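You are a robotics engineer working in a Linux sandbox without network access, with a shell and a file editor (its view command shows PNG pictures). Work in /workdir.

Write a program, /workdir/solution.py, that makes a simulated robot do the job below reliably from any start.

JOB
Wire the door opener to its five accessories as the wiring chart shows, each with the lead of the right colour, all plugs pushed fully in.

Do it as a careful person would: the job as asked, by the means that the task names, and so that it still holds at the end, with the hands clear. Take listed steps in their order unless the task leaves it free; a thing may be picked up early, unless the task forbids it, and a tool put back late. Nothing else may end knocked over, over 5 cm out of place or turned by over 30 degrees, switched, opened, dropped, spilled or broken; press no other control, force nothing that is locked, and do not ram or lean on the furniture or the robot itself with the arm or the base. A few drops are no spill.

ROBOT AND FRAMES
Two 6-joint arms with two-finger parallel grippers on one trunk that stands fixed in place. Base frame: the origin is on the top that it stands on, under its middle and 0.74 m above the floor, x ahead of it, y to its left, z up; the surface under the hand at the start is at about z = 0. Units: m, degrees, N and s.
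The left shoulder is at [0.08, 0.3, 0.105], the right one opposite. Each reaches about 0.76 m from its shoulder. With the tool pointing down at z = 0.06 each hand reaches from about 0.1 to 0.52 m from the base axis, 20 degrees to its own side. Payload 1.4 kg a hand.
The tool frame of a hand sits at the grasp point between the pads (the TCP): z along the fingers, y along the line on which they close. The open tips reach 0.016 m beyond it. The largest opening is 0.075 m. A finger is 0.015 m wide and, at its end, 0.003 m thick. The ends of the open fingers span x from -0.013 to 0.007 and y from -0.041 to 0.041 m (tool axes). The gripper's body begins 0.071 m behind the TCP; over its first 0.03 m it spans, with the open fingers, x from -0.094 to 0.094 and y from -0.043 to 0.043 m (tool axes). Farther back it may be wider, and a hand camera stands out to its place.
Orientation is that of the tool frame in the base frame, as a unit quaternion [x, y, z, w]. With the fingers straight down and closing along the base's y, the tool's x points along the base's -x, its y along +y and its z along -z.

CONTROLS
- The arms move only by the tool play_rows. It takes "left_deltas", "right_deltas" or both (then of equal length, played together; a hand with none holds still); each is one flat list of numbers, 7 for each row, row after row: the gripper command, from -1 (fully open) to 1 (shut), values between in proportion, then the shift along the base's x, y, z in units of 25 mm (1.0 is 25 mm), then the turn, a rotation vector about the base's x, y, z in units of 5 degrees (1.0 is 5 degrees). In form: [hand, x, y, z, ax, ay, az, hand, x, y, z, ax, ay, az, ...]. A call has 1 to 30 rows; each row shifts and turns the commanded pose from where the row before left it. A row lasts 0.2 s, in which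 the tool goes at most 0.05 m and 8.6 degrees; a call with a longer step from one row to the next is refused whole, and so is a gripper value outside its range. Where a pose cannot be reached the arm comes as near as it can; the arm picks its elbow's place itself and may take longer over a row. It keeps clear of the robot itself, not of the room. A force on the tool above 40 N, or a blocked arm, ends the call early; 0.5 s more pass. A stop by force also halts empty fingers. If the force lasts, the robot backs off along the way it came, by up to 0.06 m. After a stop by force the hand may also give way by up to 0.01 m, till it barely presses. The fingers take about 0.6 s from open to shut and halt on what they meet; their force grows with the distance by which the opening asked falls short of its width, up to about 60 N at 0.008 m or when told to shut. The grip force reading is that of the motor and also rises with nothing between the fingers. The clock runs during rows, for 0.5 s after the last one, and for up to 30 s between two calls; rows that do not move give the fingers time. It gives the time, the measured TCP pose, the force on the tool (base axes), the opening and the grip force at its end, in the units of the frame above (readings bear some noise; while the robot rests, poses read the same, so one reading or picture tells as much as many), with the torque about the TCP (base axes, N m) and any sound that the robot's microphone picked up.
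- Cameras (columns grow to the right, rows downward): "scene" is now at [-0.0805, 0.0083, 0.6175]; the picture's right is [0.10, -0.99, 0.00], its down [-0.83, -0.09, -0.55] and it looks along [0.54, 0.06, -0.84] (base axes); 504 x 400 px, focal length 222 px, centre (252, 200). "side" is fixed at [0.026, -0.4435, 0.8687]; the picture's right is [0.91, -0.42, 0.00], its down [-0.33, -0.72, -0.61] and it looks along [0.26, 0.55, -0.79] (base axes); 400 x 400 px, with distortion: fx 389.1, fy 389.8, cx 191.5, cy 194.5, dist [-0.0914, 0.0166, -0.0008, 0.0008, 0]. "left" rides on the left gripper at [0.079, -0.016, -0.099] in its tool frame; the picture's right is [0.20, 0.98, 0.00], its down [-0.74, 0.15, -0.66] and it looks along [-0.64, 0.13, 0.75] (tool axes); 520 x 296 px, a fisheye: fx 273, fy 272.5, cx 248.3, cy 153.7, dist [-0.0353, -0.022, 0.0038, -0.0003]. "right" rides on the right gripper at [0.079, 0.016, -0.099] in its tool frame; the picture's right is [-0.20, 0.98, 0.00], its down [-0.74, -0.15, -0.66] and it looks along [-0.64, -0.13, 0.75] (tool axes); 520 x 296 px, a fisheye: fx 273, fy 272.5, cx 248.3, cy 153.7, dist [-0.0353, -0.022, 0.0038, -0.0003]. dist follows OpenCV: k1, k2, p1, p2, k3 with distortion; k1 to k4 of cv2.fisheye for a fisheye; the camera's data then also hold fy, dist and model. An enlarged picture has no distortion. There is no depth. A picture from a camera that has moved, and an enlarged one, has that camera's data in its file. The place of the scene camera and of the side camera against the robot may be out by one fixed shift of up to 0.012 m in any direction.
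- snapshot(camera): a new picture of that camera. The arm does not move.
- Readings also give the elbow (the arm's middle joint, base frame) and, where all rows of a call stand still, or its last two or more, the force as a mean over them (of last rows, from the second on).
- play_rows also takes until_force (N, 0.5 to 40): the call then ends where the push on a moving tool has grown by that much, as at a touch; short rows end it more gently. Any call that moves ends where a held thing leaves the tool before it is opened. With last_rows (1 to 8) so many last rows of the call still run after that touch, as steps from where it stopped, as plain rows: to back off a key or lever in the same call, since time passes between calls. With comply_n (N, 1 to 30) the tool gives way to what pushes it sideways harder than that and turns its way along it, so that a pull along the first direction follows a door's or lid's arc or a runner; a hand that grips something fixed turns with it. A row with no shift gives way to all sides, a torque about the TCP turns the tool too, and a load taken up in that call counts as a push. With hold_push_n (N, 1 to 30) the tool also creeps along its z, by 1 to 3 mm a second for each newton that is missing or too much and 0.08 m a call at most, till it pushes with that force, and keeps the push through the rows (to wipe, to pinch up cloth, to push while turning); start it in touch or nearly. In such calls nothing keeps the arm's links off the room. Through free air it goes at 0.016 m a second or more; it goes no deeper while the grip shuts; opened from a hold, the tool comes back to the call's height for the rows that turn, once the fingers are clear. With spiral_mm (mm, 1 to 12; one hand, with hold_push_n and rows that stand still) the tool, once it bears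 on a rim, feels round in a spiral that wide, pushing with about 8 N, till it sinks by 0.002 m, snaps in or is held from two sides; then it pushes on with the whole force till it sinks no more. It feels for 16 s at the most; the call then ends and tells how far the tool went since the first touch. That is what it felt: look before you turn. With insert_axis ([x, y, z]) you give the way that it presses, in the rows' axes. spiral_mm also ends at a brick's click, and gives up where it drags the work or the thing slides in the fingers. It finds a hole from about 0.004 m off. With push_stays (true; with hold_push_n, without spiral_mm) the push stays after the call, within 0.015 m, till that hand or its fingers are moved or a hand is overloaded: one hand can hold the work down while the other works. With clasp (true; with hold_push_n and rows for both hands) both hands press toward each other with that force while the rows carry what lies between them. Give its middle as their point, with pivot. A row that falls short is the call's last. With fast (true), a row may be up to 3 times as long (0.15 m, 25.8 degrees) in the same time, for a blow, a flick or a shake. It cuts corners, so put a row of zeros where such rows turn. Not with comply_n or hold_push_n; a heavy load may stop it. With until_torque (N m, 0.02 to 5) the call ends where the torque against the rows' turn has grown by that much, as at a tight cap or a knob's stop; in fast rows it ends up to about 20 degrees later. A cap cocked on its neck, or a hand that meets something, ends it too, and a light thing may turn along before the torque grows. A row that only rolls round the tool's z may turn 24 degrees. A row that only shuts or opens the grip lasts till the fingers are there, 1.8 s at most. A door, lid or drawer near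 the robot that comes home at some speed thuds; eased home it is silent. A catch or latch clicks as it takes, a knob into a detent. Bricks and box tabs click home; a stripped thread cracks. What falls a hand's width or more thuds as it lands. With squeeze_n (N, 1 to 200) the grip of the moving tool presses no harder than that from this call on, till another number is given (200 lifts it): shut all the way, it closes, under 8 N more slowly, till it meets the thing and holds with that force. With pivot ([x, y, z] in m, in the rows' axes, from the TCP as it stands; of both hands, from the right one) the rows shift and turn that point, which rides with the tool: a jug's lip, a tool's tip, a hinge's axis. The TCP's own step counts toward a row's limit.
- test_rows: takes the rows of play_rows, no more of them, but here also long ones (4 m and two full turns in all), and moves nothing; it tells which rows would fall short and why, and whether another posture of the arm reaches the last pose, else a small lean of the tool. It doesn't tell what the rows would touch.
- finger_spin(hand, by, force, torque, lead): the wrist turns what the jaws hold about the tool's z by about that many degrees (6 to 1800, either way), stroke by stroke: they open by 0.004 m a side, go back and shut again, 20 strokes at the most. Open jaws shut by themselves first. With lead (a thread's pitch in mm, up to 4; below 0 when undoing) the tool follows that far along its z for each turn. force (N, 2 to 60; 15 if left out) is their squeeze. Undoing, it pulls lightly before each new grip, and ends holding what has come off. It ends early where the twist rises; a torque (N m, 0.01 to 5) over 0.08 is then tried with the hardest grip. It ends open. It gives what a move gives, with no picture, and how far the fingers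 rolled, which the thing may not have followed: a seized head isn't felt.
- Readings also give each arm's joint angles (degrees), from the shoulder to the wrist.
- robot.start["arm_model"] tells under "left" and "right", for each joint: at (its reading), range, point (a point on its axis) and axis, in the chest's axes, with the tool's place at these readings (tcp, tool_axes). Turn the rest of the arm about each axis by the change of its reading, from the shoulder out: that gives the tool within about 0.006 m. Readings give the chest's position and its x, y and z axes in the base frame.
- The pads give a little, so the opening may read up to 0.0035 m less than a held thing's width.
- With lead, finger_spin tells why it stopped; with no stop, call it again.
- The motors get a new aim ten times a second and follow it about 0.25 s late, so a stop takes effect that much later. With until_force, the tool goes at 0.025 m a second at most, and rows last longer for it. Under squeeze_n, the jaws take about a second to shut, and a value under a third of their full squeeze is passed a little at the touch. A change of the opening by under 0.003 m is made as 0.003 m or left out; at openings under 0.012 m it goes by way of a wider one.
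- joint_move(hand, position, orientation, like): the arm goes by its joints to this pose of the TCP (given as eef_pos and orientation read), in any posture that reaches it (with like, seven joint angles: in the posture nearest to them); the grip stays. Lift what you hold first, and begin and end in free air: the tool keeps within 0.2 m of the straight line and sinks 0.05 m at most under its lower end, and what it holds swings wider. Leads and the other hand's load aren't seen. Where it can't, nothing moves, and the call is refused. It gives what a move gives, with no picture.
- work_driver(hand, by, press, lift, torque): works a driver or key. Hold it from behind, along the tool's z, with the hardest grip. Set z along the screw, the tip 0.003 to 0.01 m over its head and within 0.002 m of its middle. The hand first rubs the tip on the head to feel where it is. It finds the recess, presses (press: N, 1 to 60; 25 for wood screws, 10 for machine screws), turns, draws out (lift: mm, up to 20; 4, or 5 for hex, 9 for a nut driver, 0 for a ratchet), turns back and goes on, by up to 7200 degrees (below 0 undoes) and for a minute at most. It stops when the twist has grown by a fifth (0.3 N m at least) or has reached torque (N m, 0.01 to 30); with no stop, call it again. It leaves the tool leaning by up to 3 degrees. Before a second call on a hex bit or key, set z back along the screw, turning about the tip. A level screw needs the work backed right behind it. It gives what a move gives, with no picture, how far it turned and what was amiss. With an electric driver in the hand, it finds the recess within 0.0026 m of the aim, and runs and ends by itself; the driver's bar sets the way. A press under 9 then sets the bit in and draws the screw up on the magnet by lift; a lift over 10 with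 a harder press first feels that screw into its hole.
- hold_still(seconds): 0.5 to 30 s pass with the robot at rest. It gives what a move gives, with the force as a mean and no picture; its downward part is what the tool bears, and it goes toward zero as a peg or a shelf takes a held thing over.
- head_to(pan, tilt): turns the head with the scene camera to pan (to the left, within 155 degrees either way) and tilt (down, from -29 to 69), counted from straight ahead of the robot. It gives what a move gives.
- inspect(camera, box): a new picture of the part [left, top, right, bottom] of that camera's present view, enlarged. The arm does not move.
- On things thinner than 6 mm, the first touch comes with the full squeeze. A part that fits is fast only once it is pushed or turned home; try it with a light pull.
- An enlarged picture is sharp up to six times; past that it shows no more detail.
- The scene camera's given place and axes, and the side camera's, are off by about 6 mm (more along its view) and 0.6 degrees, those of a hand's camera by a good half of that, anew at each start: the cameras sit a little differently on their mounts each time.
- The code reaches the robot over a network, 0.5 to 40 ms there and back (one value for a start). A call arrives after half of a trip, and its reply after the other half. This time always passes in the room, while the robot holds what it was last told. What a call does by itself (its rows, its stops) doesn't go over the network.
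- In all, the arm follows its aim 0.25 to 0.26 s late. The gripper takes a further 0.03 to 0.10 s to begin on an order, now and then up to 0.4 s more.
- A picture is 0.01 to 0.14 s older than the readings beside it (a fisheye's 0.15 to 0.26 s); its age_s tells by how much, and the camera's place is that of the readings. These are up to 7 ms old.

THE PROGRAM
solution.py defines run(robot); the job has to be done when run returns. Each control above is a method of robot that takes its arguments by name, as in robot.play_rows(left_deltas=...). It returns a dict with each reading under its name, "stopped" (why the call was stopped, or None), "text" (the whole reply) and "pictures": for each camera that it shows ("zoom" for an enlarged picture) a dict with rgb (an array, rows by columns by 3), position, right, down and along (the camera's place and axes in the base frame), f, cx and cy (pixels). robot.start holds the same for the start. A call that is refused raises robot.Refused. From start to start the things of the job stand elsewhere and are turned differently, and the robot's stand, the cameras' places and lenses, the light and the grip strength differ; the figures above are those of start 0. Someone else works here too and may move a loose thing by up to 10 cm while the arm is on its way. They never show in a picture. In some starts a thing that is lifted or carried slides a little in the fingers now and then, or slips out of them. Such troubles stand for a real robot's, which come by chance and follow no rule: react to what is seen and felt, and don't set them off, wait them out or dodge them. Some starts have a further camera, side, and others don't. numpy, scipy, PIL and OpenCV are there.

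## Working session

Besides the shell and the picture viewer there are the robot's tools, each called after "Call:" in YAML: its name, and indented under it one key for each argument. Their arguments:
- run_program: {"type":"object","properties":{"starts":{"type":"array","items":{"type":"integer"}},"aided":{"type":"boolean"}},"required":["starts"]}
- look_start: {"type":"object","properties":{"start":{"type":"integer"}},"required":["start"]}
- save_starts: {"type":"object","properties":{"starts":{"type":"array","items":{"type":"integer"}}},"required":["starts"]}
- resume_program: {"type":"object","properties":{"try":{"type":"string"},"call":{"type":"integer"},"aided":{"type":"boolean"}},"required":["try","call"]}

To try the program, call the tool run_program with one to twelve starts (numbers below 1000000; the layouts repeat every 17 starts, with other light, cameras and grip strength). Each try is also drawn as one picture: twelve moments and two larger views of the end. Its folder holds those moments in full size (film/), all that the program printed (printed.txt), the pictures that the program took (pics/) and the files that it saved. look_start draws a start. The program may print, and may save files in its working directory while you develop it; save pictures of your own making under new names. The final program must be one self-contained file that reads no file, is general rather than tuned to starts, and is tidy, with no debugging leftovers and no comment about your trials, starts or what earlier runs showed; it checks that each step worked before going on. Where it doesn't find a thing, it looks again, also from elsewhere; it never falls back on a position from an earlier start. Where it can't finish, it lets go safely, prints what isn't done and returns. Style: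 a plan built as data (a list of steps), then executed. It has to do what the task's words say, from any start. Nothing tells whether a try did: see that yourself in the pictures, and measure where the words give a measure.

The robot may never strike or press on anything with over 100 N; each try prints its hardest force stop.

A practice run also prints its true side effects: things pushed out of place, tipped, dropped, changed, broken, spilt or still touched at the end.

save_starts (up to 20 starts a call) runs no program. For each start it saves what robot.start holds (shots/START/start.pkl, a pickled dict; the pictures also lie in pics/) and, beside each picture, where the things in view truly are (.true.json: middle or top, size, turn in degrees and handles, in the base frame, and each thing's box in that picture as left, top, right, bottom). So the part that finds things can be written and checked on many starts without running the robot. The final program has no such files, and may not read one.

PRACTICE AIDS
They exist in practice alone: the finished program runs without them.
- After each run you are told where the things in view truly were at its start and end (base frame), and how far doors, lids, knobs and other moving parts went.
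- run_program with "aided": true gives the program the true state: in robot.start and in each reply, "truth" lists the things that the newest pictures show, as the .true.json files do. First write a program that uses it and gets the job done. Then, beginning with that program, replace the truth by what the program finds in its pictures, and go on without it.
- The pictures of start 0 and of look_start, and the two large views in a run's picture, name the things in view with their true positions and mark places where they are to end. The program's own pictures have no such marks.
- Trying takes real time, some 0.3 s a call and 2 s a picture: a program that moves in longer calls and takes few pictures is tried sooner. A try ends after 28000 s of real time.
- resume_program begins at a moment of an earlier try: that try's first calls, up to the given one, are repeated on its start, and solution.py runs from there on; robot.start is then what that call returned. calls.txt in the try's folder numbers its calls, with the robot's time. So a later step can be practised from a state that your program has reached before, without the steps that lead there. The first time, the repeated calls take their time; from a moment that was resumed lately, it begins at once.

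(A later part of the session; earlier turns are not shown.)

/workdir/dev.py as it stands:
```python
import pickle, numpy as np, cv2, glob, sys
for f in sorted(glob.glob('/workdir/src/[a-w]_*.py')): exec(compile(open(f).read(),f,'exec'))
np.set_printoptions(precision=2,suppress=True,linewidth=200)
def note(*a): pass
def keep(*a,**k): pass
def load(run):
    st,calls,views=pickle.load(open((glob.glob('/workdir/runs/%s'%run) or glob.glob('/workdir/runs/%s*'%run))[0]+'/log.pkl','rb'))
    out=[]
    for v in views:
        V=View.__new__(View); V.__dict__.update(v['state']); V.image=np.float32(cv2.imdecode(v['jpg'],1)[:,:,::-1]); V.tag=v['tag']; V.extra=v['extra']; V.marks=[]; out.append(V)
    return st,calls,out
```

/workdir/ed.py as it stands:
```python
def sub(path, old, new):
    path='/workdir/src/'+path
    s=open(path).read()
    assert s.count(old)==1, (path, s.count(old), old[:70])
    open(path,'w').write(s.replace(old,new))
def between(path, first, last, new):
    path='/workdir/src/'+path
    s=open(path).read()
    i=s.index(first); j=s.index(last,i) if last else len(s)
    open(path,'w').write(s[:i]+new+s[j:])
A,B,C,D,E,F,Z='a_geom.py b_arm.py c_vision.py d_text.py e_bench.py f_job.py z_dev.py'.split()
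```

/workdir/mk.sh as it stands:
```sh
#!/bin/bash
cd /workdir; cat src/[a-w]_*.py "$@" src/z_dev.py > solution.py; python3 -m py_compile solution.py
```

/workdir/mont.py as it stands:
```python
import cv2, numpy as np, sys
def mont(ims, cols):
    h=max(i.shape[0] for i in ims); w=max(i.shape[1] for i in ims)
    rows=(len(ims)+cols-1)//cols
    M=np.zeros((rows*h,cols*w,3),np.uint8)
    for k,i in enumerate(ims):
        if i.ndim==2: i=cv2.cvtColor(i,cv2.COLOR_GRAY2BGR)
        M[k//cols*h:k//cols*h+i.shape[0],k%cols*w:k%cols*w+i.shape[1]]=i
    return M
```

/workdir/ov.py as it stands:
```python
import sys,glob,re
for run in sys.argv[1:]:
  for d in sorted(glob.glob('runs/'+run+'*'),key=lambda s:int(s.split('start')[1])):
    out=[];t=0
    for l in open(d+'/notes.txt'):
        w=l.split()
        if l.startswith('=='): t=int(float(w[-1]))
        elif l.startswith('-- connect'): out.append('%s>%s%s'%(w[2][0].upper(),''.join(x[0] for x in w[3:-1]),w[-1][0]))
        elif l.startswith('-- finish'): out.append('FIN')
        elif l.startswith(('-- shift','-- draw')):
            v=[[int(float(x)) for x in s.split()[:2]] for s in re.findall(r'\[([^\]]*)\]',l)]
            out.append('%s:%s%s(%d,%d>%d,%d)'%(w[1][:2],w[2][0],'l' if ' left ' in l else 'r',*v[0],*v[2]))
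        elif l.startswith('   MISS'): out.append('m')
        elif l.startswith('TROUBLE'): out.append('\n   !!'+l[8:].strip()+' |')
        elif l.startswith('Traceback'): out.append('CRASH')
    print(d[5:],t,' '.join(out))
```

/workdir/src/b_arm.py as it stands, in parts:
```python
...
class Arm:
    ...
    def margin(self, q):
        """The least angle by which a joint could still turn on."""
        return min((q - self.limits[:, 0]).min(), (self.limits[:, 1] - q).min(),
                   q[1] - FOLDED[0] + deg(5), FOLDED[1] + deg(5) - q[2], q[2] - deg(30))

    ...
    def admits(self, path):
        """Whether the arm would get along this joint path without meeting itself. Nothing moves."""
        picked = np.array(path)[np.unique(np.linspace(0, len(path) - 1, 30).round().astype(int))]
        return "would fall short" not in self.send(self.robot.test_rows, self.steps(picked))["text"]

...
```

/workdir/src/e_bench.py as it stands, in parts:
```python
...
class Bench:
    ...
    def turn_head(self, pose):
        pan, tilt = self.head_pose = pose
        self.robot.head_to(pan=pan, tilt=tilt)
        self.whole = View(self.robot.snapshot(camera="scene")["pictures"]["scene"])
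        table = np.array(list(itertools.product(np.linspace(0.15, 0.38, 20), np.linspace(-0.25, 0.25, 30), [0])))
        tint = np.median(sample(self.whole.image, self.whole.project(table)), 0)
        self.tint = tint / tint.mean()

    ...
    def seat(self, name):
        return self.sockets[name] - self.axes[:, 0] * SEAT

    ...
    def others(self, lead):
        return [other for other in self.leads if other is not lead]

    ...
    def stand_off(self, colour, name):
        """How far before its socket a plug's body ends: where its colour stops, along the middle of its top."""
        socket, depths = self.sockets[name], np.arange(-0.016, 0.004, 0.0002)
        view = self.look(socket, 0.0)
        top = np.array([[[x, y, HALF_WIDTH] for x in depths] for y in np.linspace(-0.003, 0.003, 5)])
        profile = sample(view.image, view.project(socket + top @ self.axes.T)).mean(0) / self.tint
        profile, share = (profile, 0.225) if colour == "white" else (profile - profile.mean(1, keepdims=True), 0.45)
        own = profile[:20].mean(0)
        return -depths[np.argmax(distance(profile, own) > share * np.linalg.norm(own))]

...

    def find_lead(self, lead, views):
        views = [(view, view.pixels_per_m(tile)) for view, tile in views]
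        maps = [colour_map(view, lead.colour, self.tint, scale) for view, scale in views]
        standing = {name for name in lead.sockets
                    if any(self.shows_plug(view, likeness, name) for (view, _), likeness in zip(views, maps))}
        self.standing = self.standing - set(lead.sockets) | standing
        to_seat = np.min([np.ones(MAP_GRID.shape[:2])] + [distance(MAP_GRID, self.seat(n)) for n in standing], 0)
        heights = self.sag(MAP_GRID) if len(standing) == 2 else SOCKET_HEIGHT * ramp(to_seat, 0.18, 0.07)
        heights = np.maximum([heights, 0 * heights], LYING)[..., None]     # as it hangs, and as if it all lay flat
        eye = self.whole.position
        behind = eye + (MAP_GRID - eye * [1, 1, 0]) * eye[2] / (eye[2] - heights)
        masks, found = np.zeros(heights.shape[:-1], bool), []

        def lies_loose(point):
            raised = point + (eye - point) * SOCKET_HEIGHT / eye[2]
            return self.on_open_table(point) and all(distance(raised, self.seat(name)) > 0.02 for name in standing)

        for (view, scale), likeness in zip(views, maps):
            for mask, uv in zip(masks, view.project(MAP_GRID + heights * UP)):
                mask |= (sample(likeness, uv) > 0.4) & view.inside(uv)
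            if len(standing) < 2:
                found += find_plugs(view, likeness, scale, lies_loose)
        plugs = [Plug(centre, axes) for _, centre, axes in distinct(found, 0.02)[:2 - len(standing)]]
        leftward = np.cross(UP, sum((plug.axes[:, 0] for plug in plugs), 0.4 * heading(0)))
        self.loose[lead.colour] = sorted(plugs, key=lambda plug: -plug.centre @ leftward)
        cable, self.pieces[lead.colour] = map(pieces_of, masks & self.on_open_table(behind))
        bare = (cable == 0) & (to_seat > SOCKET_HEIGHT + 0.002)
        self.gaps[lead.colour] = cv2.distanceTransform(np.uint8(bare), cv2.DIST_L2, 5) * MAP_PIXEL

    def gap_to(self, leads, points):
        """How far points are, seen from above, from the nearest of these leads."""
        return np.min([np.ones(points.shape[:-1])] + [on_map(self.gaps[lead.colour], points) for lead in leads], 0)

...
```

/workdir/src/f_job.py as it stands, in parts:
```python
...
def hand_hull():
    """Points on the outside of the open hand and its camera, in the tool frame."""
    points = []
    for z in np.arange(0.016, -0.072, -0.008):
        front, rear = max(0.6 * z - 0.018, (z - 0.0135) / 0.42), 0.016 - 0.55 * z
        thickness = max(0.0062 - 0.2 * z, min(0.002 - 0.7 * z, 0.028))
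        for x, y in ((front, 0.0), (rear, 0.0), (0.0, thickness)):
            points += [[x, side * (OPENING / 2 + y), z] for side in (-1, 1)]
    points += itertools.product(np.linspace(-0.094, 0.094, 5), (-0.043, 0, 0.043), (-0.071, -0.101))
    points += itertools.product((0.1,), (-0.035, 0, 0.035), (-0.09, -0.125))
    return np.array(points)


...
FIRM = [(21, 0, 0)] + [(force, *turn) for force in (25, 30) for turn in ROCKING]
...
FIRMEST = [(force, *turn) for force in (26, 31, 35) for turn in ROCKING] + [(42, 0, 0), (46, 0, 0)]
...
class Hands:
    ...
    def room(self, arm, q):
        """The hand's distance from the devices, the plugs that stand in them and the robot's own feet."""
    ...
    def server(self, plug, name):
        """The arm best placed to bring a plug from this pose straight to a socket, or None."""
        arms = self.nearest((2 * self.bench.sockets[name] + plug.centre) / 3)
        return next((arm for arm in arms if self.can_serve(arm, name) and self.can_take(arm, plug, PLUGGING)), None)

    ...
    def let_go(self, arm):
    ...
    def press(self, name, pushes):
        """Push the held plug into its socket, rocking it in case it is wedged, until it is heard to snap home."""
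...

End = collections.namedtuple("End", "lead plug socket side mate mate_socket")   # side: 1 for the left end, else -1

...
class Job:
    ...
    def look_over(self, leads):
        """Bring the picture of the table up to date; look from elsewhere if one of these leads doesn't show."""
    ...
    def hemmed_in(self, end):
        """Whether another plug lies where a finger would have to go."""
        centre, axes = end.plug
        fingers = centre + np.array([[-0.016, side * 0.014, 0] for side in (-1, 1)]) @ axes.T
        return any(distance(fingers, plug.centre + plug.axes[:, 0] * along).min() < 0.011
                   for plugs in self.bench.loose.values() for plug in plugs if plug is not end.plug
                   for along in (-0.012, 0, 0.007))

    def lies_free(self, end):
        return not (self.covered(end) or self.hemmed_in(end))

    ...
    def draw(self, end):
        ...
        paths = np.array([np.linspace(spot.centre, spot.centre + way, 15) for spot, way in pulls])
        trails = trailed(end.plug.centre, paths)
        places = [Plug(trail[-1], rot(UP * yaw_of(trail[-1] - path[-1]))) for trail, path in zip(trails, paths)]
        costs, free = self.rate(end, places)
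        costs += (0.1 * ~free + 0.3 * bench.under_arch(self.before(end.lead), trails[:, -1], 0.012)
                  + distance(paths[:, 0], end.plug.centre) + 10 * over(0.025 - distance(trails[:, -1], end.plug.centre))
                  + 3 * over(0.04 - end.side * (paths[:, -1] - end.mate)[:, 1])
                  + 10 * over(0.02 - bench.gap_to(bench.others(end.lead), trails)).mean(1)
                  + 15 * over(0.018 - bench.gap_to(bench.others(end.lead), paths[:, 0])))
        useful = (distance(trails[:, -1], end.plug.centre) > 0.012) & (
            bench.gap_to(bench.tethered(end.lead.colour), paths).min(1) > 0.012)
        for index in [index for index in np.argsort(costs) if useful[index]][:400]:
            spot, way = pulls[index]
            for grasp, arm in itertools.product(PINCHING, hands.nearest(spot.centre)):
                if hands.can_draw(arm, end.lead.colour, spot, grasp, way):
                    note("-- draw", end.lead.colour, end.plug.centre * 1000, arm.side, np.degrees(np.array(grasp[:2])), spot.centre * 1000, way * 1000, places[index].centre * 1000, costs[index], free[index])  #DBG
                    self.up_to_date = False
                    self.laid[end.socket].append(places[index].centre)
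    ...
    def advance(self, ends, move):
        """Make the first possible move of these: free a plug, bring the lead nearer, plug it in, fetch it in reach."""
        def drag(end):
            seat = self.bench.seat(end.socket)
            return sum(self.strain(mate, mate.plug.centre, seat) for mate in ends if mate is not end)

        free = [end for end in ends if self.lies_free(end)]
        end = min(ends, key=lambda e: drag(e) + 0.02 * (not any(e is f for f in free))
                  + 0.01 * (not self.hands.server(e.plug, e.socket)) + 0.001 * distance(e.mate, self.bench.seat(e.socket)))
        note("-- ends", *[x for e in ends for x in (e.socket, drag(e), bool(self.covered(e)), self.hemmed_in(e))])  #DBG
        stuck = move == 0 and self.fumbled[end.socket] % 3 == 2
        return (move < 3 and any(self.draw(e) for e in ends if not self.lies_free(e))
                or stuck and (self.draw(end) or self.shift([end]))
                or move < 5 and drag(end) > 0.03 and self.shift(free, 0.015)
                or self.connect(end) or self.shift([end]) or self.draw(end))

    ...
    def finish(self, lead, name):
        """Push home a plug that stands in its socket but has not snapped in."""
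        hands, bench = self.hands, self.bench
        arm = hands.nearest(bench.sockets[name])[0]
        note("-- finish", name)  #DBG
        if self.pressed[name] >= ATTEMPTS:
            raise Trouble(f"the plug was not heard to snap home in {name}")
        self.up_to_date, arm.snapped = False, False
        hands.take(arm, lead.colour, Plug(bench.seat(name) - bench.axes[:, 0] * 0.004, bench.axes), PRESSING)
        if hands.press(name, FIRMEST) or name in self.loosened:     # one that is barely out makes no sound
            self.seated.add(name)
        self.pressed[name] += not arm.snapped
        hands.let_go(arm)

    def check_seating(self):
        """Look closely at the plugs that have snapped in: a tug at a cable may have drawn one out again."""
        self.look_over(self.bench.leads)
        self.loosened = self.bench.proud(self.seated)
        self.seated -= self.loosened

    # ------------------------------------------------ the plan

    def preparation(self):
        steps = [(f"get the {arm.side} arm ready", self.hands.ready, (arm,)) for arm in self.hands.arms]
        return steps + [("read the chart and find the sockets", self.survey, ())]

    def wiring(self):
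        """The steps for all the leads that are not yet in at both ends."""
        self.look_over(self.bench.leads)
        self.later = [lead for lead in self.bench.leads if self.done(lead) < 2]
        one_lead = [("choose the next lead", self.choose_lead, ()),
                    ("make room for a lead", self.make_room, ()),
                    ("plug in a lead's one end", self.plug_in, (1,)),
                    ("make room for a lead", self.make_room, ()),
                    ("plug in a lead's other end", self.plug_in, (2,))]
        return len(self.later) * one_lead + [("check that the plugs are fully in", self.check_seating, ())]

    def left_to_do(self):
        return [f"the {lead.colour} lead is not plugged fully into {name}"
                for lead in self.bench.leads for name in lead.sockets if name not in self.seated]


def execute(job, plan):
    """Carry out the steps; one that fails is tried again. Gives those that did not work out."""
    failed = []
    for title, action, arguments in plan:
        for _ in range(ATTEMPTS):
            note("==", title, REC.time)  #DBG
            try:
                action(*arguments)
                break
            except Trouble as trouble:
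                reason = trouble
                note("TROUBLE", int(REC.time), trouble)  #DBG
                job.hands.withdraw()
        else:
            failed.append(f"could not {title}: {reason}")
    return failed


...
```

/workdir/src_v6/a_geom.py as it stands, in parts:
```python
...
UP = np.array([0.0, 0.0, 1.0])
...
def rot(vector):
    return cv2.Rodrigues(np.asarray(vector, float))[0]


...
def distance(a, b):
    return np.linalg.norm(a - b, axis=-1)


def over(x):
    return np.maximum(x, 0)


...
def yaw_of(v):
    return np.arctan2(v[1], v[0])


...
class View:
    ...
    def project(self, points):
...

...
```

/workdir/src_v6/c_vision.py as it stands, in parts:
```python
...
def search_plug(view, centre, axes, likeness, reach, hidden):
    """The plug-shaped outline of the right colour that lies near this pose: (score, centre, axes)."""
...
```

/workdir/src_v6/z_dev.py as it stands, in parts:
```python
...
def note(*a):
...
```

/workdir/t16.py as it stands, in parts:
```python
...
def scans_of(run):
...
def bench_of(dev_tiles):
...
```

View /workdir/v/a.png

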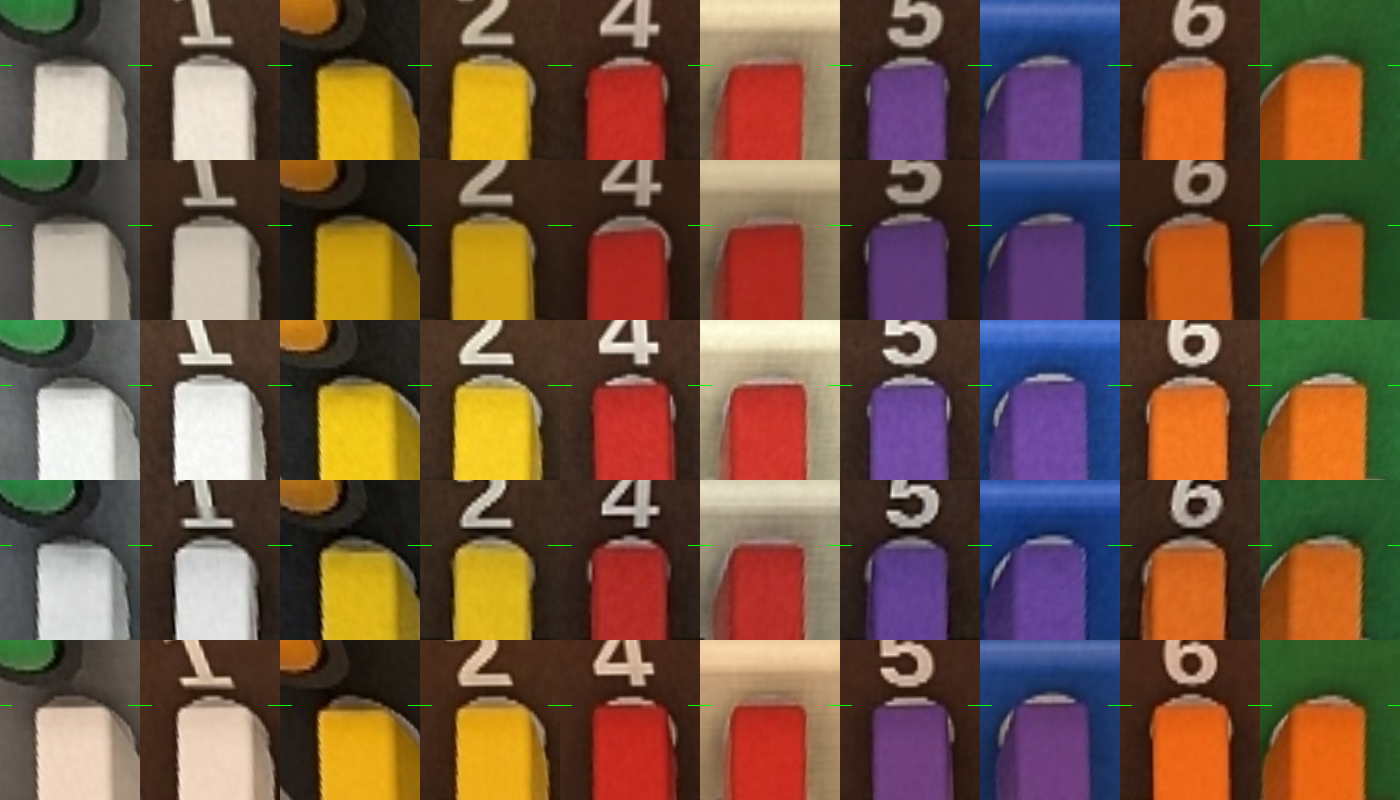

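```bash
cd /workdir && cat > p5.py <<'EOF'
from ed import *
between(E, '''        profile, share = (profile, 0.225)''', '''    def find_lead(self, lead, views):''', '''        profile, share = (profile, 0.22) if colour == "white" else (profile - profile.mean(1, keepdims=True), 0.4)
        abrupt = distance(profile[7:], profile[:-7]) > share * np.linalg.norm(profile[:-7], axis=1)
        return -depths[7 + np.argmax(abrupt)]

    def protrusions(self, names):
        """By how much the plug in each of these sockets stands farther out than is usual among them."""
        if self.head_pose != self.surveyed_from:
            self.turn_head(self.surveyed_from)
        colours = {name: lead.colour for lead in self.leads for name in lead.sockets}
        gaps = {name: self.stand_off(colours[name], name) for name in colours if name in names}
        note("stand-off", *[x for n in gaps for x in (n, gaps[n] * 1000)])  #DBG
        return {name: gap - np.median(list(gaps.values())) for name, gap in gaps.items()}

''')
between(F, '''        if hands.press(name, FIRMEST) or name in self.loosened:''', '''    # ------------------------------------------------ the plan''', '''        heard = hands.press(name, FIRM if name in self.loosened and not self.pressed[name] else FIRMEST)
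        self.pressed[name] = 0 if heard else self.pressed[name] + 1
        if heard or name in self.loosened:      # a plug that was at its stop after all makes no sound
            self.seated.add(name)
        hands.let_go(arm)

    def check_seating(self):
        """Look closely at the plugs that have snapped in: a tug at a cable may have drawn one out again."""
        self.look_over(self.bench.leads)
        self.loosened = {name for name, protrusion in self.bench.protrusions(self.seated).items()
                         if protrusion > (0.0025 if self.pressed[name] else 0.0013)}
        self.seated -= self.loosened

''')
sub(F, "        for x, y in ((front, 0.0), (rear, 0.0), (0.0, thickness)):", "        for x, y in ((front, 0.0), (front / 2, thickness / 2), (0.0, thickness), (rear, 0.0)):")
sub(F, "for side in (-1, 1)]) @ axes.T\n        return any(", "for side in (-1, 1)]) @ axes.T\n        return any(")
sub(F, '''        fingers = centre + np.array([[-0.016, side * 0.014, 0] for side in (-1, 1)]) @ axes.T
''', '''        fingers = centre + np.array(list(itertools.product((-0.016, -0.004), (-0.014, 0.014), [0]))) @ axes.T
''')
sub(F, '''                  + 15 * over(0.018 - bench.gap_to(bench.others(end.lead), paths[:, 0])))
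''', '''                  + 2000 * over(0.018 - bench.gap_to(bench.others(end.lead), paths[:, 0])) ** 2
                  + sum(0.15 * (distance(paths[:, 0], where) < 0.025) for *_, where in hands.awkward))
''')
EOF
python3 p5.py && ./mk.sh && cat > e21.py <<'EOF'
from t16 import *
for run in sorted(sum([glob.glob('runs/'+p+'*') for p in sys.argv[1:]],[])):
    run=run[5:]
    st,calls,V=load(run); d,scans=scans_of(run); b=bench_of(d); Z=[v for v in V if v.tag=='scene'][-10:]
    if run<'028': Z=Z[-6:]
    b.look=lambda p,h: min(Z,key=lambda v:np.abs(v.project(p)/v.size-0.5).max())
    print(run,' '.join('%4.1f'%(x*1000) for x in b.protrusions(b.sockets).values()))
EOF
python3 e21.py 027_start32 028 029 030
```

```text
027_start32  0.6  0.2 -0.2 -1.2 -1.0 -1.4  4.6 16.2  0.4 -1.4
028_start37  0.6  0.2  0.8  0.0 -0.6 -0.4  0.2 -0.2 -0.4  0.0
028_start38  0.1 -0.9  0.3  0.1 -0.5 -0.5  0.3  0.5 -0.5 -0.1
028_start40 -0.2  0.2  0.8  0.2 -0.4 -0.4  0.2 -1.0  0.2 -0.4
028_start42  0.6  0.2  1.2 -0.2 -0.4 -0.4  0.0  0.6  0.0  0.0
028_start48  0.4  0.0  0.4 -0.2  0.2  0.0  0.0 -0.8  0.4  0.0
028_start49  0.0  0.4  0.8  0.0  0.0 -0.2  0.8 -0.6  0.0 -0.4
029_start39  0.6 -0.2  0.2  0.0 -0.2 -0.2  0.0  0.0 -0.4  0.0
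029_start45  0.3  0.3 13.3  0.1 -0.5 -0.5 -0.1 -1.1 -0.7  0.1
029_start47 -0.2  0.0  0.2  0.2 -0.6  0.0  0.8 -1.6 -0.2  0.0
029_start51  0.5  0.7  0.1 -0.1  0.3 -0.1  0.1 -0.5 -0.5 -0.3
029_start65  0.7 -0.7  0.9 -0.5 -0.1 -0.1  0.5 -0.5  0.3  0.1
029_start66  0.4 -0.2  0.6 -0.6 -0.6  0.0  0.0 -1.2  0.0  0.4
030_start56 -0.1  0.3  0.1 -0.3  1.1  0.1 -0.1 -0.3  0.1 -0.3
030_start62  0.1 -0.1  0.3 -0.1  0.1 -0.3  0.3 -0.7  0.3 -0.3
030_start68  0.5 -0.7  0.1  0.1 -0.3 -0.1  0.3 -0.9  0.3 -0.1
030_start79  0.0 -0.2  0.4 -0.2  0.0  0.2  0.0 -0.6 -0.4  0.0
030_start82  0.2  0.4  0.2  0.0  0.4 -0.6  0.0 -1.8 -0.2 -0.2
030_start83  0.3  0.1  0.7  0.1 -0.1 -0.3  0.3 -0.1 -0.1 -0.3
```

```bash
cd /workdir && cat > p5.py <<'EOF'
from ed import *
between(E, '''        profile, share = (profile, 0.22)''', '''    def protrusions(self, names):''', '''        if colour == "white":       # shade dims it by degrees, its end all at once
            own, share = profile[:-7], 0.22
        else:
            profile = profile - profile.mean(1, keepdims=True)
            own, share = profile[:20].mean(0), 0.45
        differs = distance(profile[7:], own) > share * np.linalg.norm(own, axis=-1)
        return -min(depths[7:][differs], default=0.0)

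''')
EOF
python3 p5.py && ./mk.sh && python3 e21.py 027_start32 028 029 030 | awk '{printf "%s | ", $0; if (NR%2==0) print ""}'; awk 'length>120' src/[a-f]_*.py | grep -v "#DBG"
```

```text
027_start32  0.6  0.2  0.6 -0.2 -0.2 -0.4  5.2 -1.8  1.4 -0.8 | 028_start37  0.3 -0.1  0.9  0.1 -0.5 -0.5  0.3  0.3 -0.3 -0.1 | 
028_start38  0.0 -1.0  0.6  0.0 -0.4 -0.6  0.2  0.6 -0.4  0.0 | 028_start40 -0.4  0.0  1.0  0.2  0.0 -0.2  0.2 -0.4  0.4 -0.2 | 
028_start42  0.4  0.0  1.2 -0.2 -0.2 -0.4  0.0  0.6  0.0 -0.2 | 028_start48  0.1 -0.3  0.1 -0.5  0.1  0.1 -0.1 -0.3  0.1 -0.3 | 
028_start49 -0.2  0.2  0.8  0.0  0.0  0.0  0.8  0.0  0.0 -0.4 | 029_start39  0.6 -0.2  0.4  0.0  0.0  0.0  0.2  0.0 -0.2  0.0 | 
029_start45  0.2  0.2 13.2  0.2 -0.4 -0.4  0.0 -0.8 -0.6  0.0 | 029_start47 -0.4 -0.2  0.4  0.2  0.0  0.0  0.8 -0.4  0.0  0.2 | 
029_start51  0.4  0.6  0.4  0.0  0.4  0.0  0.0 -0.4 -0.4 -0.2 | 029_start65  0.4 -1.0  0.8 -0.6  0.0 -0.2  0.4 -0.6  0.0  0.0 | 
029_start66  0.2 -0.4  0.6 -0.6 -0.6  0.0  0.0 -0.6  0.0  0.4 | 030_start56 -0.3  0.1  0.3 -0.1  1.1  0.1 -0.1 -0.3  0.1 -0.3 | 
030_start62  0.0 -0.2  0.8  0.0  0.2 -0.2  0.4 -0.2  0.4 -0.2 | 030_start68  0.3 -0.9  0.3  0.1 -0.1 -0.1  0.1 -0.9  0.1 -0.3 | 
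030_start79 -0.2 -0.4  0.4  0.0  0.2  0.4  0.0 -0.4 -0.4  0.0 | 030_start82  0.1  0.3  0.3 -0.1  0.5 -0.3  0.1 -0.3 -0.1 -0.1 | 
030_start83  0.2  0.0  1.0  0.2  0.0 -0.2  0.4 -0.2 -0.2  0.0 |         score, centre, axes = search_plug(view, guess.centre, rot(UP * yaw_of(guess.axes[:, 0])), likeness, reach, hidden)
        if arm.margin(clear) < 0 or self.room(arm, clear) < min(self.room(arm, arm.q), 0.003) or not arm.admits([clear]):
                  + 0.01 * (not self.hands.server(e.plug, e.socket)) + 0.001 * distance(e.mate, self.bench.seat(e.socket)))
```

```bash
cd /workdir && cat > p5.py <<'EOF'
from ed import *
sub(F, '''        score, centre, axes = search_plug(view, guess.centre, rot(UP * yaw_of(guess.axes[:, 0])), likeness, reach, hidden)
''', '''        level = rot(UP * yaw_of(guess.axes[:, 0]))
        score, centre, axes = search_plug(view, guess.centre, level, likeness, reach, hidden)
''')
sub(F, '''        if arm.margin(clear) < 0 or self.room(arm, clear) < min(self.room(arm, arm.q), 0.003) or not arm.admits([clear]):
''', '''        cramped = self.room(arm, clear) < min(self.room(arm, arm.q), 0.003)
        if cramped or arm.margin(clear) < 0 or not arm.admits([clear]):
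''')
between(F, '''        free = [end for end in ends if self.lies_free(end)]''', '''        note("-- ends"''', '''        def drawbacks(end):
            return (drag(end) + 0.02 * (not self.lies_free(end)) + 0.01 * (not self.hands.server(end.plug, end.socket))
                    + 0.001 * distance(end.mate, self.bench.seat(end.socket)))

        free = [end for end in ends if self.lies_free(end)]
        end = min(ends, key=drawbacks)
''')
between(F, '''    def preparation(self):''', '''    def wiring(self):''', '''    def preparation(self):
        steps = [Step(f"get the {arm.side} arm ready", self.hands.ready, (arm,)) for arm in self.hands.arms]
        return steps + [Step("read the chart and find the sockets", self.survey)]

''')
between(F, '''        one_lead = [("choose''', '''    def left_to_do(self):''', '''        one_lead = [Step("choose the next lead", self.choose_lead),
                    Step("make room for a lead", self.make_room),
                    Step("plug in a lead's one end", self.plug_in, (1,)),
                    Step("make room for a lead", self.make_room),
                    Step("plug in a lead's other end", self.plug_in, (2,))]
        return len(self.later) * one_lead + [Step("check that the plugs are fully in", self.check_seating)]

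''')
sub(F, '''End = collections.namedtuple("End"''', '''Step = collections.namedtuple("Step", "title action arguments", defaults=[()])
End = collections.namedtuple("End"''')
sub(F, "            except Trouble as trouble:\n", "            except (Trouble, job.bench.robot.Refused, np.linalg.LinAlgError) as trouble:\n")
EOF
python3 p5.py && ./mk.sh && awk 'length>120' src/[a-f]_*.py | grep -v "#DBG"; (time python3 t12.py 0 5 11 14 15 3) 2>&1 | cut -c1-260 | tail -20
```

```text
0 y/p r/o | (w l 29) UNDER! Yr (w l 29) Yl [draw w 84] (w l 14) Wl Wr Rr Rl Or Ol [draw p 85] [draw p 110] (p l 29) Pl Pr [] 25s
5 r/y p/y y/p r/p | Rl Rr [draw p 140] UNDER! UNDER! Pl Pr (w l 29) Yr Yl (w l 14) Wl Wr Or (o r 14) Ol [] 2s
Traceback (most recent call last):
  File "/workdir/t12.py", line 21, in <module>
    d,scans=scans_of(run); b=bench_of(d); rescan(b,scans[int(idx or 0)])
            ~~~~~~~~^^^^^
  File "/workdir/t16.py", line 6, in scans_of
    st,calls,V=load(run)
               ~~~~^^^^^
  File "/workdir/dev.py", line 7, in load
    st,calls,views=pickle.load(open((glob.glob('/workdir/runs/%s'%run) or glob.glob('/workdir/runs/%s*'%run))[0]+'/log.pkl','rb'))
                                    ~~~~~~~~~~~~~~~~~~~~~~~~~~~~~~~~~~~~~~~~~~~~~~~~~~~~~~~~~~~~~~~~~~~~~~~~~^^^
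IndexError: list index out of range

real	0m38.115s
user	0m37.780s
sys	0m0.459s
```

Call:
run_program:
  starts: [35,36,41,43,44,46,50,34]

```text
start 35: the program ran to its end; ended at 910 s after 1526 calls; force stops 0; side effects: none; picture: runs/031_start35/film.png
truly, at the start (base frame, m): yellow lead middle [0.222, -0.009, 0.003]; yellow plug middle [0.328, 0.011, 0.008], turned -54.0 degrees; yellow plug middle [0.271, 0.083, 0.008], turned -57.0 degrees; white lead middle [0.237, 0.235, 0.003]; white plug middle [0.322, 0.168, 0.008], turned -100.0 degrees; white plug middle [0.34, 0.267, 0.008], turned -100.0 degrees; red lead middle [0.271, -0.175, 0.003]; red plug middle [0.361, -0.116, 0.008], turned -85.0 degrees; red plug middle [0.371, -0.216, 0.008], turned -84.0 degrees; purple lead middle [0.24, 0.005, 0.006]; purple plug middle [0.355, 0.054, 0.008], turned -87.0 degrees; purple plug middle [0.311, -0.066, 0.008], turned -100.0 degrees; orange lead middle [0.24, -0.286, 0.003]; orange plug middle [0.347, -0.294, 0.008], turned -122.0 degrees; orange plug middle [0.295, -0.379, 0.008], turned -122.0 degrees; wiring chart middle [0.676, 0.023, 0.168], turned -89.0 degrees
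truly, at the end (base frame, m): yellow lead middle [0.325, 0.175, 0.03]; yellow plug middle [0.401, 0.06, 0.045], turned -90.0 degrees; yellow plug middle [0.401, 0.29, 0.045], turned -90.0 degrees; white lead middle [0.307, 0.148, 0.028]; white plug middle [0.4, 0.1, 0.046], turned -90.0 degrees; white plug middle [0.401, 0.195, 0.045], turned -90.0 degrees; red lead middle [0.312, -0.101, 0.025]; red plug middle [0.4, -0.021, 0.045], turned -88.0 degrees; red plug middle [0.4, -0.18, 0.045], turned -90.0 degrees; purple lead middle [0.319, -0.163, 0.031]; purple plug middle [0.401, -0.06, 0.045], turned -90.0 degrees; purple plug middle [0.4, -0.265, 0.045], turned -91.0 degrees; orange lead middle [0.333, -0.229, 0.037]; orange plug middle [0.4, -0.101, 0.045], turned -87.0 degrees; orange plug middle [0.401, -0.355, 0.045], turned -91.0 degrees

start 36: the program ran to its end; ended at 857 s after 973 calls; force stops 0; side effects: none; picture: runs/031_start36/film.png
truly, at the start (base frame, m): yellow lead middle [0.22, 0.188, 0.005]; yellow plug middle [0.313, 0.134, 0.008], turned -92.0 degrees; yellow plug middle [0.317, 0.234, 0.008], turned -92.0 degrees; white lead middle [0.23, 0.277, 0.003]; white plug middle [0.338, 0.287, 0.008], turned -57.0 degrees; white plug middle [0.283, 0.371, 0.008], turned -57.0 degrees; red lead middle [0.146, -0.01, 0.003]; red plug middle [0.252, 0.009, 0.008], turned -108.0 degrees; red plug middle [0.222, -0.087, 0.008], turned -108.0 degrees; purple lead middle [0.275, -0.108, 0.003]; purple plug middle [0.365, -0.058, 0.008], turned -91.0 degrees; purple plug middle [0.364, -0.158, 0.008], turned -91.0 degrees; orange lead middle [0.242, -0.335, 0.003]; orange plug middle [0.325, -0.267, 0.008], turned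 -78.0 degrees; orange plug middle [0.346, -0.365, 0.008], turned -78.0 degrees; wiring chart middle [0.663, 0.018, 0.168], turned -93.0 degrees
truly, at the end (base frame, m): yellow lead middle [0.325, 0.175, 0.03]; yellow plug middle [0.401, 0.06, 0.045], turned -91.0 degrees; yellow plug middle [0.401, 0.29, 0.045], turned -89.0 degrees; white lead middle [0.307, 0.148, 0.027]; white plug middle [0.401, 0.1, 0.045], turned -91.0 degrees; white plug middle [0.4, 0.195, 0.045], turned -90.0 degrees; red lead middle [0.314, -0.096, 0.024]; red plug middle [0.401, -0.02, 0.045], turned -89.0 degrees; red plug middle [0.401, -0.18, 0.045], turned -90.0 degrees; purple lead middle [0.323, -0.161, 0.031]; purple plug middle [0.401, -0.06, 0.045], turned -90.0 degrees; purple plug middle [0.401, -0.265, 0.045], turned -90.0 degrees; orange lead middle [0.334, -0.228, 0.036]; orange plug middle [0.401, -0.1, 0.045], turned -90.0 degrees; orange plug middle [0.401, -0.355, 0.045], turned -91.0 degrees

start 41: the program ran to its end; ended at 834 s after 942 calls; force stops 0; side effects: none; picture: runs/031_start41/film.png
truly, at the start (base frame, m): yellow lead middle [0.23, 0.206, 0.004]; yellow plug middle [0.31, 0.134, 0.008], turned -104.0 degrees; yellow plug middle [0.335, 0.231, 0.008], turned -104.0 degrees; white lead middle [0.183, 0.255, 0.003]; white plug middle [0.266, 0.186, 0.008], turned -102.0 degrees; white plug middle [0.287, 0.284, 0.008], turned -102.0 degrees; red lead middle [0.218, -0.134, 0.003]; red plug middle [0.326, -0.132, 0.008], turned -117.0 degrees; red plug middle [0.281, -0.221, 0.008], turned -117.0 degrees; purple lead middle [0.252, 0.041, 0.003]; purple plug middle [0.356, 0.069, 0.008], turned -103.0 degrees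; purple plug middle [0.334, -0.028, 0.008], turned -103.0 degrees; orange lead middle [0.273, -0.309, 0.003]; orange plug middle [0.373, -0.272, 0.008], turned -97.0 degrees; orange plug middle [0.36, -0.371, 0.008], turned -97.0 degrees; wiring chart middle [0.665, -0.021, 0.168], turned -93.0 degrees
truly, at the end (base frame, m): yellow lead middle [0.325, 0.175, 0.029]; yellow plug middle [0.401, 0.06, 0.045], turned -91.0 degrees; yellow plug middle [0.401, 0.29, 0.045], turned -89.0 degrees; white lead middle [0.307, 0.148, 0.028]; white plug middle [0.401, 0.1, 0.045], turned -91.0 degrees; white plug middle [0.401, 0.195, 0.045], turned -90.0 degrees; red lead middle [0.313, -0.1, 0.023]; red plug middle [0.401, -0.02, 0.045], turned -90.0 degrees; red plug middle [0.401, -0.18, 0.045], turned -90.0 degrees; purple lead middle [0.32, -0.161, 0.029]; purple plug middle [0.401, -0.06, 0.045], turned -90.0 degrees; purple plug middle [0.401, -0.265, 0.045], turned -89.0 degrees; orange lead middle [0.335, -0.227, 0.033]; orange plug middle [0.401, -0.1, 0.045], turned -90.0 degrees; orange plug middle [0.401, -0.355, 0.045], turned -91.0 degrees

start 43: the program ran to its end; ended at 873 s after 1116 calls; force stops 0; side effects: none; picture: runs/031_start43/film.png
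truly, at the start (base frame, m): yellow lead middle [0.194, 0.162, 0.003]; yellow plug middle [0.292, 0.117, 0.008], turned -87.0 degrees; yellow plug middle [0.286, 0.217, 0.008], turned -87.0 degrees; white lead middle [0.295, 0.399, 0.003]; white plug middle [0.371, 0.322, 0.008], turned -108.0 degrees; white plug middle [0.401, 0.417, 0.008], turned -108.0 degrees; red lead middle [0.237, -0.047, 0.004]; red plug middle [0.333, 0.001, 0.008], turned -91.0 degrees; red plug middle [0.331, -0.099, 0.008], turned -92.0 degrees; purple lead middle [0.256, 0.002, 0.003]; purple plug middle [0.35, 0.054, 0.008], turned -89.0 degrees; purple plug middle [0.352, -0.046, 0.008], turned -89.0 degrees; orange lead middle [0.259, -0.358, 0.003]; orange plug middle [0.36, -0.322, 0.008], turned -98.0 degrees; orange plug middle [0.347, -0.421, 0.008], turned -98.0 degrees; wiring chart middle [0.674, 0.033, 0.168], turned -91.0 degrees
truly, at the end (base frame, m): yellow lead middle [0.329, 0.175, 0.022]; yellow plug middle [0.401, 0.06, 0.045], turned -91.0 degrees; yellow plug middle [0.401, 0.29, 0.045], turned -91.0 degrees; white lead middle [0.307, 0.148, 0.026]; white plug middle [0.401, 0.1, 0.045], turned -90.0 degrees; white plug middle [0.4, 0.195, 0.045], turned -90.0 degrees; red lead middle [0.313, -0.1, 0.024]; red plug middle [0.401, -0.02, 0.045], turned -90.0 degrees; red plug middle [0.401, -0.18, 0.045], turned -90.0 degrees; purple lead middle [0.319, -0.162, 0.028]; purple plug middle [0.401, -0.06, 0.045], turned -90.0 degrees; purple plug middle [0.4, -0.265, 0.044], turned -90.0 degrees; orange lead middle [0.334, -0.227, 0.035]; orange plug middle [0.401, -0.1, 0.045], turned -90.0 degrees; orange plug middle [0.4, -0.355, 0.045], turned -91.0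 degrees

start 44: the program ran to its end; ended at 1031 s after 1422 calls; force stops 0; side effects: none; picture: runs/031_start44/film.png
truly, at the start (base frame, m): yellow lead middle [0.162, 0.013, 0.003]; yellow plug middle [0.27, 0.009, 0.008], turned -65.0 degrees; yellow plug middle [0.227, 0.099, 0.008], turned -65.0 degrees; white lead middle [0.31, 0.431, 0.003]; white plug middle [0.36, 0.336, 0.008], turned -125.0 degrees; white plug middle [0.417, 0.418, 0.008], turned -125.0 degrees; red lead middle [0.223, -0.199, 0.003]; red plug middle [0.284, -0.11, 0.008], turned -62.0 degrees; red plug middle [0.331, -0.199, 0.008], turned -62.0 degrees; purple lead middle [0.271, 0.126, 0.006]; purple plug middle [0.362, 0.158, 0.008], turned -100.0 degrees; purple plug middle [0.345, 0.059, 0.008], turned -100.0 degrees; orange lead middle [0.176, -0.359, 0.003]; orange plug middle [0.245, -0.277, 0.008], turned -68.0 degrees; orange plug middle [0.283, -0.369, 0.008], turned -68.0 degrees; wiring chart middle [0.654, 0.09, 0.168], turned -92.0 degrees
truly, at the end (base frame, m): yellow lead middle [0.325, 0.175, 0.029]; yellow plug middle [0.4, 0.06, 0.044], turned -91.0 degrees; yellow plug middle [0.4, 0.29, 0.044], turned -90.0 degrees; white lead middle [0.308, 0.148, 0.026]; white plug middle [0.401, 0.1, 0.045], turned -90.0 degrees; white plug middle [0.401, 0.195, 0.045], turned -90.0 degrees; red lead middle [0.313, -0.101, 0.025]; red plug middle [0.401, -0.02, 0.045], turned -89.0 degrees; red plug middle [0.4, -0.18, 0.045], turned -90.0 degrees; purple lead middle [0.327, -0.163, 0.033]; purple plug middle [0.4, -0.061, 0.045], turned -88.0 degrees; purple plug middle [0.4, -0.265, 0.046], turned -90.0 degrees; orange lead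 middle [0.332, -0.229, 0.036]; orange plug middle [0.4, -0.101, 0.045], turned -87.0 degrees; orange plug middle [0.401, -0.355, 0.045], turned -90.0 degrees

start 46: the program ran to its end; ended at 809 s after 957 calls; force stops 0; side effects: none; picture: runs/031_start46/film.png
truly, at the start (base frame, m): yellow lead middle [0.267, 0.207, 0.003]; yellow plug middle [0.341, 0.132, 0.008], turned -110.0 degrees; yellow plug middle [0.375, 0.227, 0.008], turned -110.0 degrees; white lead middle [0.184, 0.362, 0.003]; white plug middle [0.229, 0.264, 0.008], turned -128.0 degrees; white plug middle [0.29, 0.343, 0.008], turned -128.0 degrees; red lead middle [0.254, -0.158, 0.003]; red plug middle [0.346, -0.102, 0.008], turned -87.0 degrees; red plug middle [0.352, -0.202, 0.008], turned -86.0 degrees; purple lead middle [0.244, -0.019, 0.003]; purple plug middle [0.326, 0.05, 0.008], turned -78.0 degrees; purple plug middle [0.347, -0.048, 0.008], turned -78.0 degrees; orange lead middle [0.197, -0.257, 0.003]; orange plug middle [0.293, -0.286, 0.008], turned -134.0 degrees; orange plug middle [0.257, -0.335, 0.008], turned -117.0 degrees; wiring chart middle [0.672, -0.056, 0.168], turned -89.0 degrees
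truly, at the end (base frame, m): yellow lead middle [0.325, 0.174, 0.029]; yellow plug middle [0.4, 0.06, 0.044], turned -91.0 degrees; yellow plug middle [0.401, 0.29, 0.045], turned -90.0 degrees; white lead middle [0.308, 0.148, 0.026]; white plug middle [0.401, 0.1, 0.045], turned -90.0 degrees; white plug middle [0.4, 0.195, 0.044], turned -90.0 degrees; red lead middle [0.313, -0.1, 0.024]; red plug middle [0.401, -0.02, 0.045], turned -90.0 degrees; red plug middle [0.401, -0.18, 0.045], turned -90.0 degrees; purple lead middle [0.319, -0.162, 0.029]; purple plug middle [0.401, -0.06, 0.045], turned -89.0 degrees; purple plug middle [0.401, -0.265, 0.045], turned -90.0 degrees; orange lead middle [0.334, -0.227, 0.035]; orange plug middle [0.401, -0.1, 0.045], turned -90.0 degrees; orange plug middle [0.401, -0.355, 0.045], turned -91.0 degrees

start 50: the program ran to its end; ended at 886 s after 1083 calls; force stops 0; side effects: none; picture: runs/031_start50/film.png
truly, at the start (base frame, m): yellow lead middle [0.145, 0.061, 0.004]; yellow plug middle [0.246, 0.023, 0.008], turned -83.0 degrees; yellow plug middle [0.234, 0.123, 0.008], turned -83.0 degrees; white lead middle [0.251, 0.267, 0.003]; white plug middle [0.318, 0.183, 0.008], turned -113.0 degrees; white plug middle [0.358, 0.275, 0.008], turned -113.0 degrees; red lead middle [0.208, -0.119, 0.003]; red plug middle [0.316, -0.121, 0.008], turned -119.0 degrees; red plug middle [0.267, -0.209, 0.008], turned -119.0 degrees; purple lead middle [0.221, 0.05, 0.003]; purple plug middle [0.325, 0.077, 0.008], turned -103.0 degrees; purple plug middle [0.302, -0.02, 0.008], turned -103.0 degrees; orange lead middle [0.261, -0.41, 0.003]; orange plug middle [0.325, -0.324, 0.008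], turned -64.0 degrees; orange plug middle [0.368, -0.415, 0.008], turned -64.0 degrees; wiring chart middle [0.66, 0.11, 0.168], turned -92.0 degrees
truly, at the end (base frame, m): yellow lead middle [0.333, 0.176, 0.02]; yellow plug middle [0.4, 0.061, 0.045], turned -92.0 degrees; yellow plug middle [0.4, 0.291, 0.045], turned -93.0 degrees; white lead middle [0.308, 0.148, 0.026]; white plug middle [0.401, 0.1, 0.045], turned -90.0 degrees; white plug middle [0.401, 0.195, 0.045], turned -90.0 degrees; red lead middle [0.313, -0.1, 0.026]; red plug middle [0.401, -0.02, 0.045], turned -90.0 degrees; red plug middle [0.401, -0.18, 0.045], turned -90.0 degrees; purple lead middle [0.319, -0.163, 0.029]; purple plug middle [0.401, -0.06, 0.045], turned -90.0 degrees; purple plug middle [0.401, -0.265, 0.044], turned -90.0 degrees; orange lead middle [0.334, -0.228, 0.036]; orange plug middle [0.401, -0.1, 0.045], turned -90.0 degrees; orange plug middle [0.401, -0.355, 0.045], turned -90.0 degrees

start 34: the program ran to its end; ended at 1058 s after 1576 calls; force stops 0; side effects: none; picture: runs/031_start34/film.png
truly, at the start (base frame, m): yellow lead middle [0.161, 0.079, 0.003]; yellow plug middle [0.261, 0.04, 0.008], turned -83.0 degrees; yellow plug middle [0.25, 0.139, 0.008], turned -83.0 degrees; white lead middle [0.222, 0.265, 0.003]; white plug middle [0.319, 0.217, 0.008], turned -89.0 degrees; white plug middle [0.316, 0.317, 0.008], turned -89.0 degrees; red lead middle [0.215, -0.102, 0.003]; red plug middle [0.321, -0.087, 0.008], turned -110.0 degrees; red plug middle [0.287, -0.181, 0.008], turned -110.0 degrees; purple lead middle [0.254, 0.071, 0.003]; purple plug middle [0.336, 0.142, 0.008], turned -77.0 degrees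; purple plug middle [0.358, 0.044, 0.008], turned -77.0 degrees; orange lead middle [0.275, -0.207, 0.003]; orange plug middle [0.373, -0.163, 0.008], turned -94.0 degrees; orange plug middle [0.366, -0.263, 0.008], turned -94.0 degrees; wiring chart middle [0.66, 0.119, 0.168], turned -85.0 degrees
truly, at the end (base frame, m): yellow lead middle [0.326, 0.225, 0.03]; yellow plug middle [0.401, 0.11, 0.045], turned -91.0 degrees; yellow plug middle [0.401, 0.34, 0.045], turned -90.0 degrees; white lead middle [0.307, 0.197, 0.026]; white plug middle [0.401, 0.15, 0.045], turned -90.0 degrees; white plug middle [0.401, 0.245, 0.045], turned -90.0 degrees; red lead middle [0.313, -0.05, 0.025]; red plug middle [0.401, 0.03, 0.045], turned -90.0 degrees; red plug middle [0.401, -0.13, 0.045], turned -91.0 degrees; purple lead middle [0.319, -0.11, 0.032]; purple plug middle [0.401, -0.01, 0.045], turned -90.0 degrees; purple plug middle [0.401, -0.215, 0.045], turned -90.0 degrees; orange lead middle [0.334, -0.177, 0.035]; orange plug middle [0.401, -0.05, 0.045], turned -90.0 degrees; orange plug middle [0.4, -0.304, 0.045], turned -92.0 degrees
```

```bash
cd /workdir && python3 ov.py 031
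```

```text
031_start34 1056 sh:wl(330,326>300,362) sh:wl(333,224>287,350) Y>p2l m Y>BSl R>WBr R>p4r O>BBr m O>p6r dr:pl(350,145>306,136) dr:pl(374,47>263,-6) sh:pl(276,112>237,-112) P>p5l sh:pr(251,-135>275,-150) P>Kr sh:wl(281,347>275,150) 
   !!826 something keeps the hand from the white plug | sh:wl(281,347>250,125) 
   !!854 something keeps the hand from the white plug | dr:wl(281,346>239,360) sh:wl(272,289>287,112) W>p1l W>BRl
031_start35 908 sh:pr(310,-58>262,12) R>WBr R>p4r sh:pl(278,3>212,-125) P>p5r m sh:pr(234,-154>325,-212) P>Kr sh:wl(321,179>237,150) sh:wl(337,279>250,250) Y>p2l Y>BSl W>p1l W>BRl O>BBr m O>p6r m
031_start36 855 R>p4r R>WBr Y>BSl Y>p2l dr:wl(353,283>307,254) sh:wl(245,207>262,137) sh:wl(243,306>262,225) W>BRl W>p1l sh:or(340,-273>350,-312) dr:pr(379,-165>276,-173) dr:pr(328,-128>271,-159) sh:pr(218,-128>225,-112) P>p5r P>Kr O>BBr O>p6r
031_start41 832 sh:pr(341,-49>225,-75) R>WBr R>p4r O>BBr O>p6r sh:pr(224,-74>225,-162) P>p5r sh:pr(237,-184>237,-200) P>Kr Y>BSl Y>p2l sh:wl(275,169>250,125) W>p1l 
   !!688 the white plug has turned in the fingers | W>p1l W>BRl
031_start43 872 R>p4r R>WBr dr:pr(355,-58>222,-49) sh:pl(208,12>350,12) P>p5r m sh:pr(218,-141>325,-237) 
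   !!315 the purple plug lies out of reach | sh:pr(218,-141>287,-225) P>Kr Y>p2l m Y>BSl sh:wl(404,410>362,375) W>p1l W>BRl O>BBr O>p6r FIN
031_start44 1029 R>WBr R>p4r sh:pl(365,168>350,125) sh:pl(347,67>212,-112) P>p5r sh:pr(223,-135>350,-225) P>Kr sh:yl(232,32>350,237) Y>p2l Y>BSl sh:wl(423,438>362,412) sh:wl(362,354>300,325) sh:wl(357,417>337,387) sh:wl(297,322>250,150) sh:wl(275,321>250,250) W>p1l W>BRl O>BBr O>p6r
031_start46 807 sh:pr(346,-62>212,-100) R>WBr R>p4r P>p5r sh:pr(213,-165>312,-237) P>Kr Y>p2l m Y>BSl sh:wl(228,253>250,100) sh:wl(280,312>312,312) W>BRl W>p1l sh:or(254,-353>312,-362) O>BBr O>p6r
031_start50 885 sh:wl(368,270>350,325) sh:wl(328,177>312,312) Y>p2l sh:yl(237,157>350,250) Y>BSl sh:pr(310,-27>237,-37) R>WBr R>p4r dr:pl(333,69>290,78) sh:pr(241,-48>325,-237) P>p5r P>Kr W>p1l W>BRl 
   !!680 the white plug has turned in the fingers | W>BRl O>BBr m O>p6r
```

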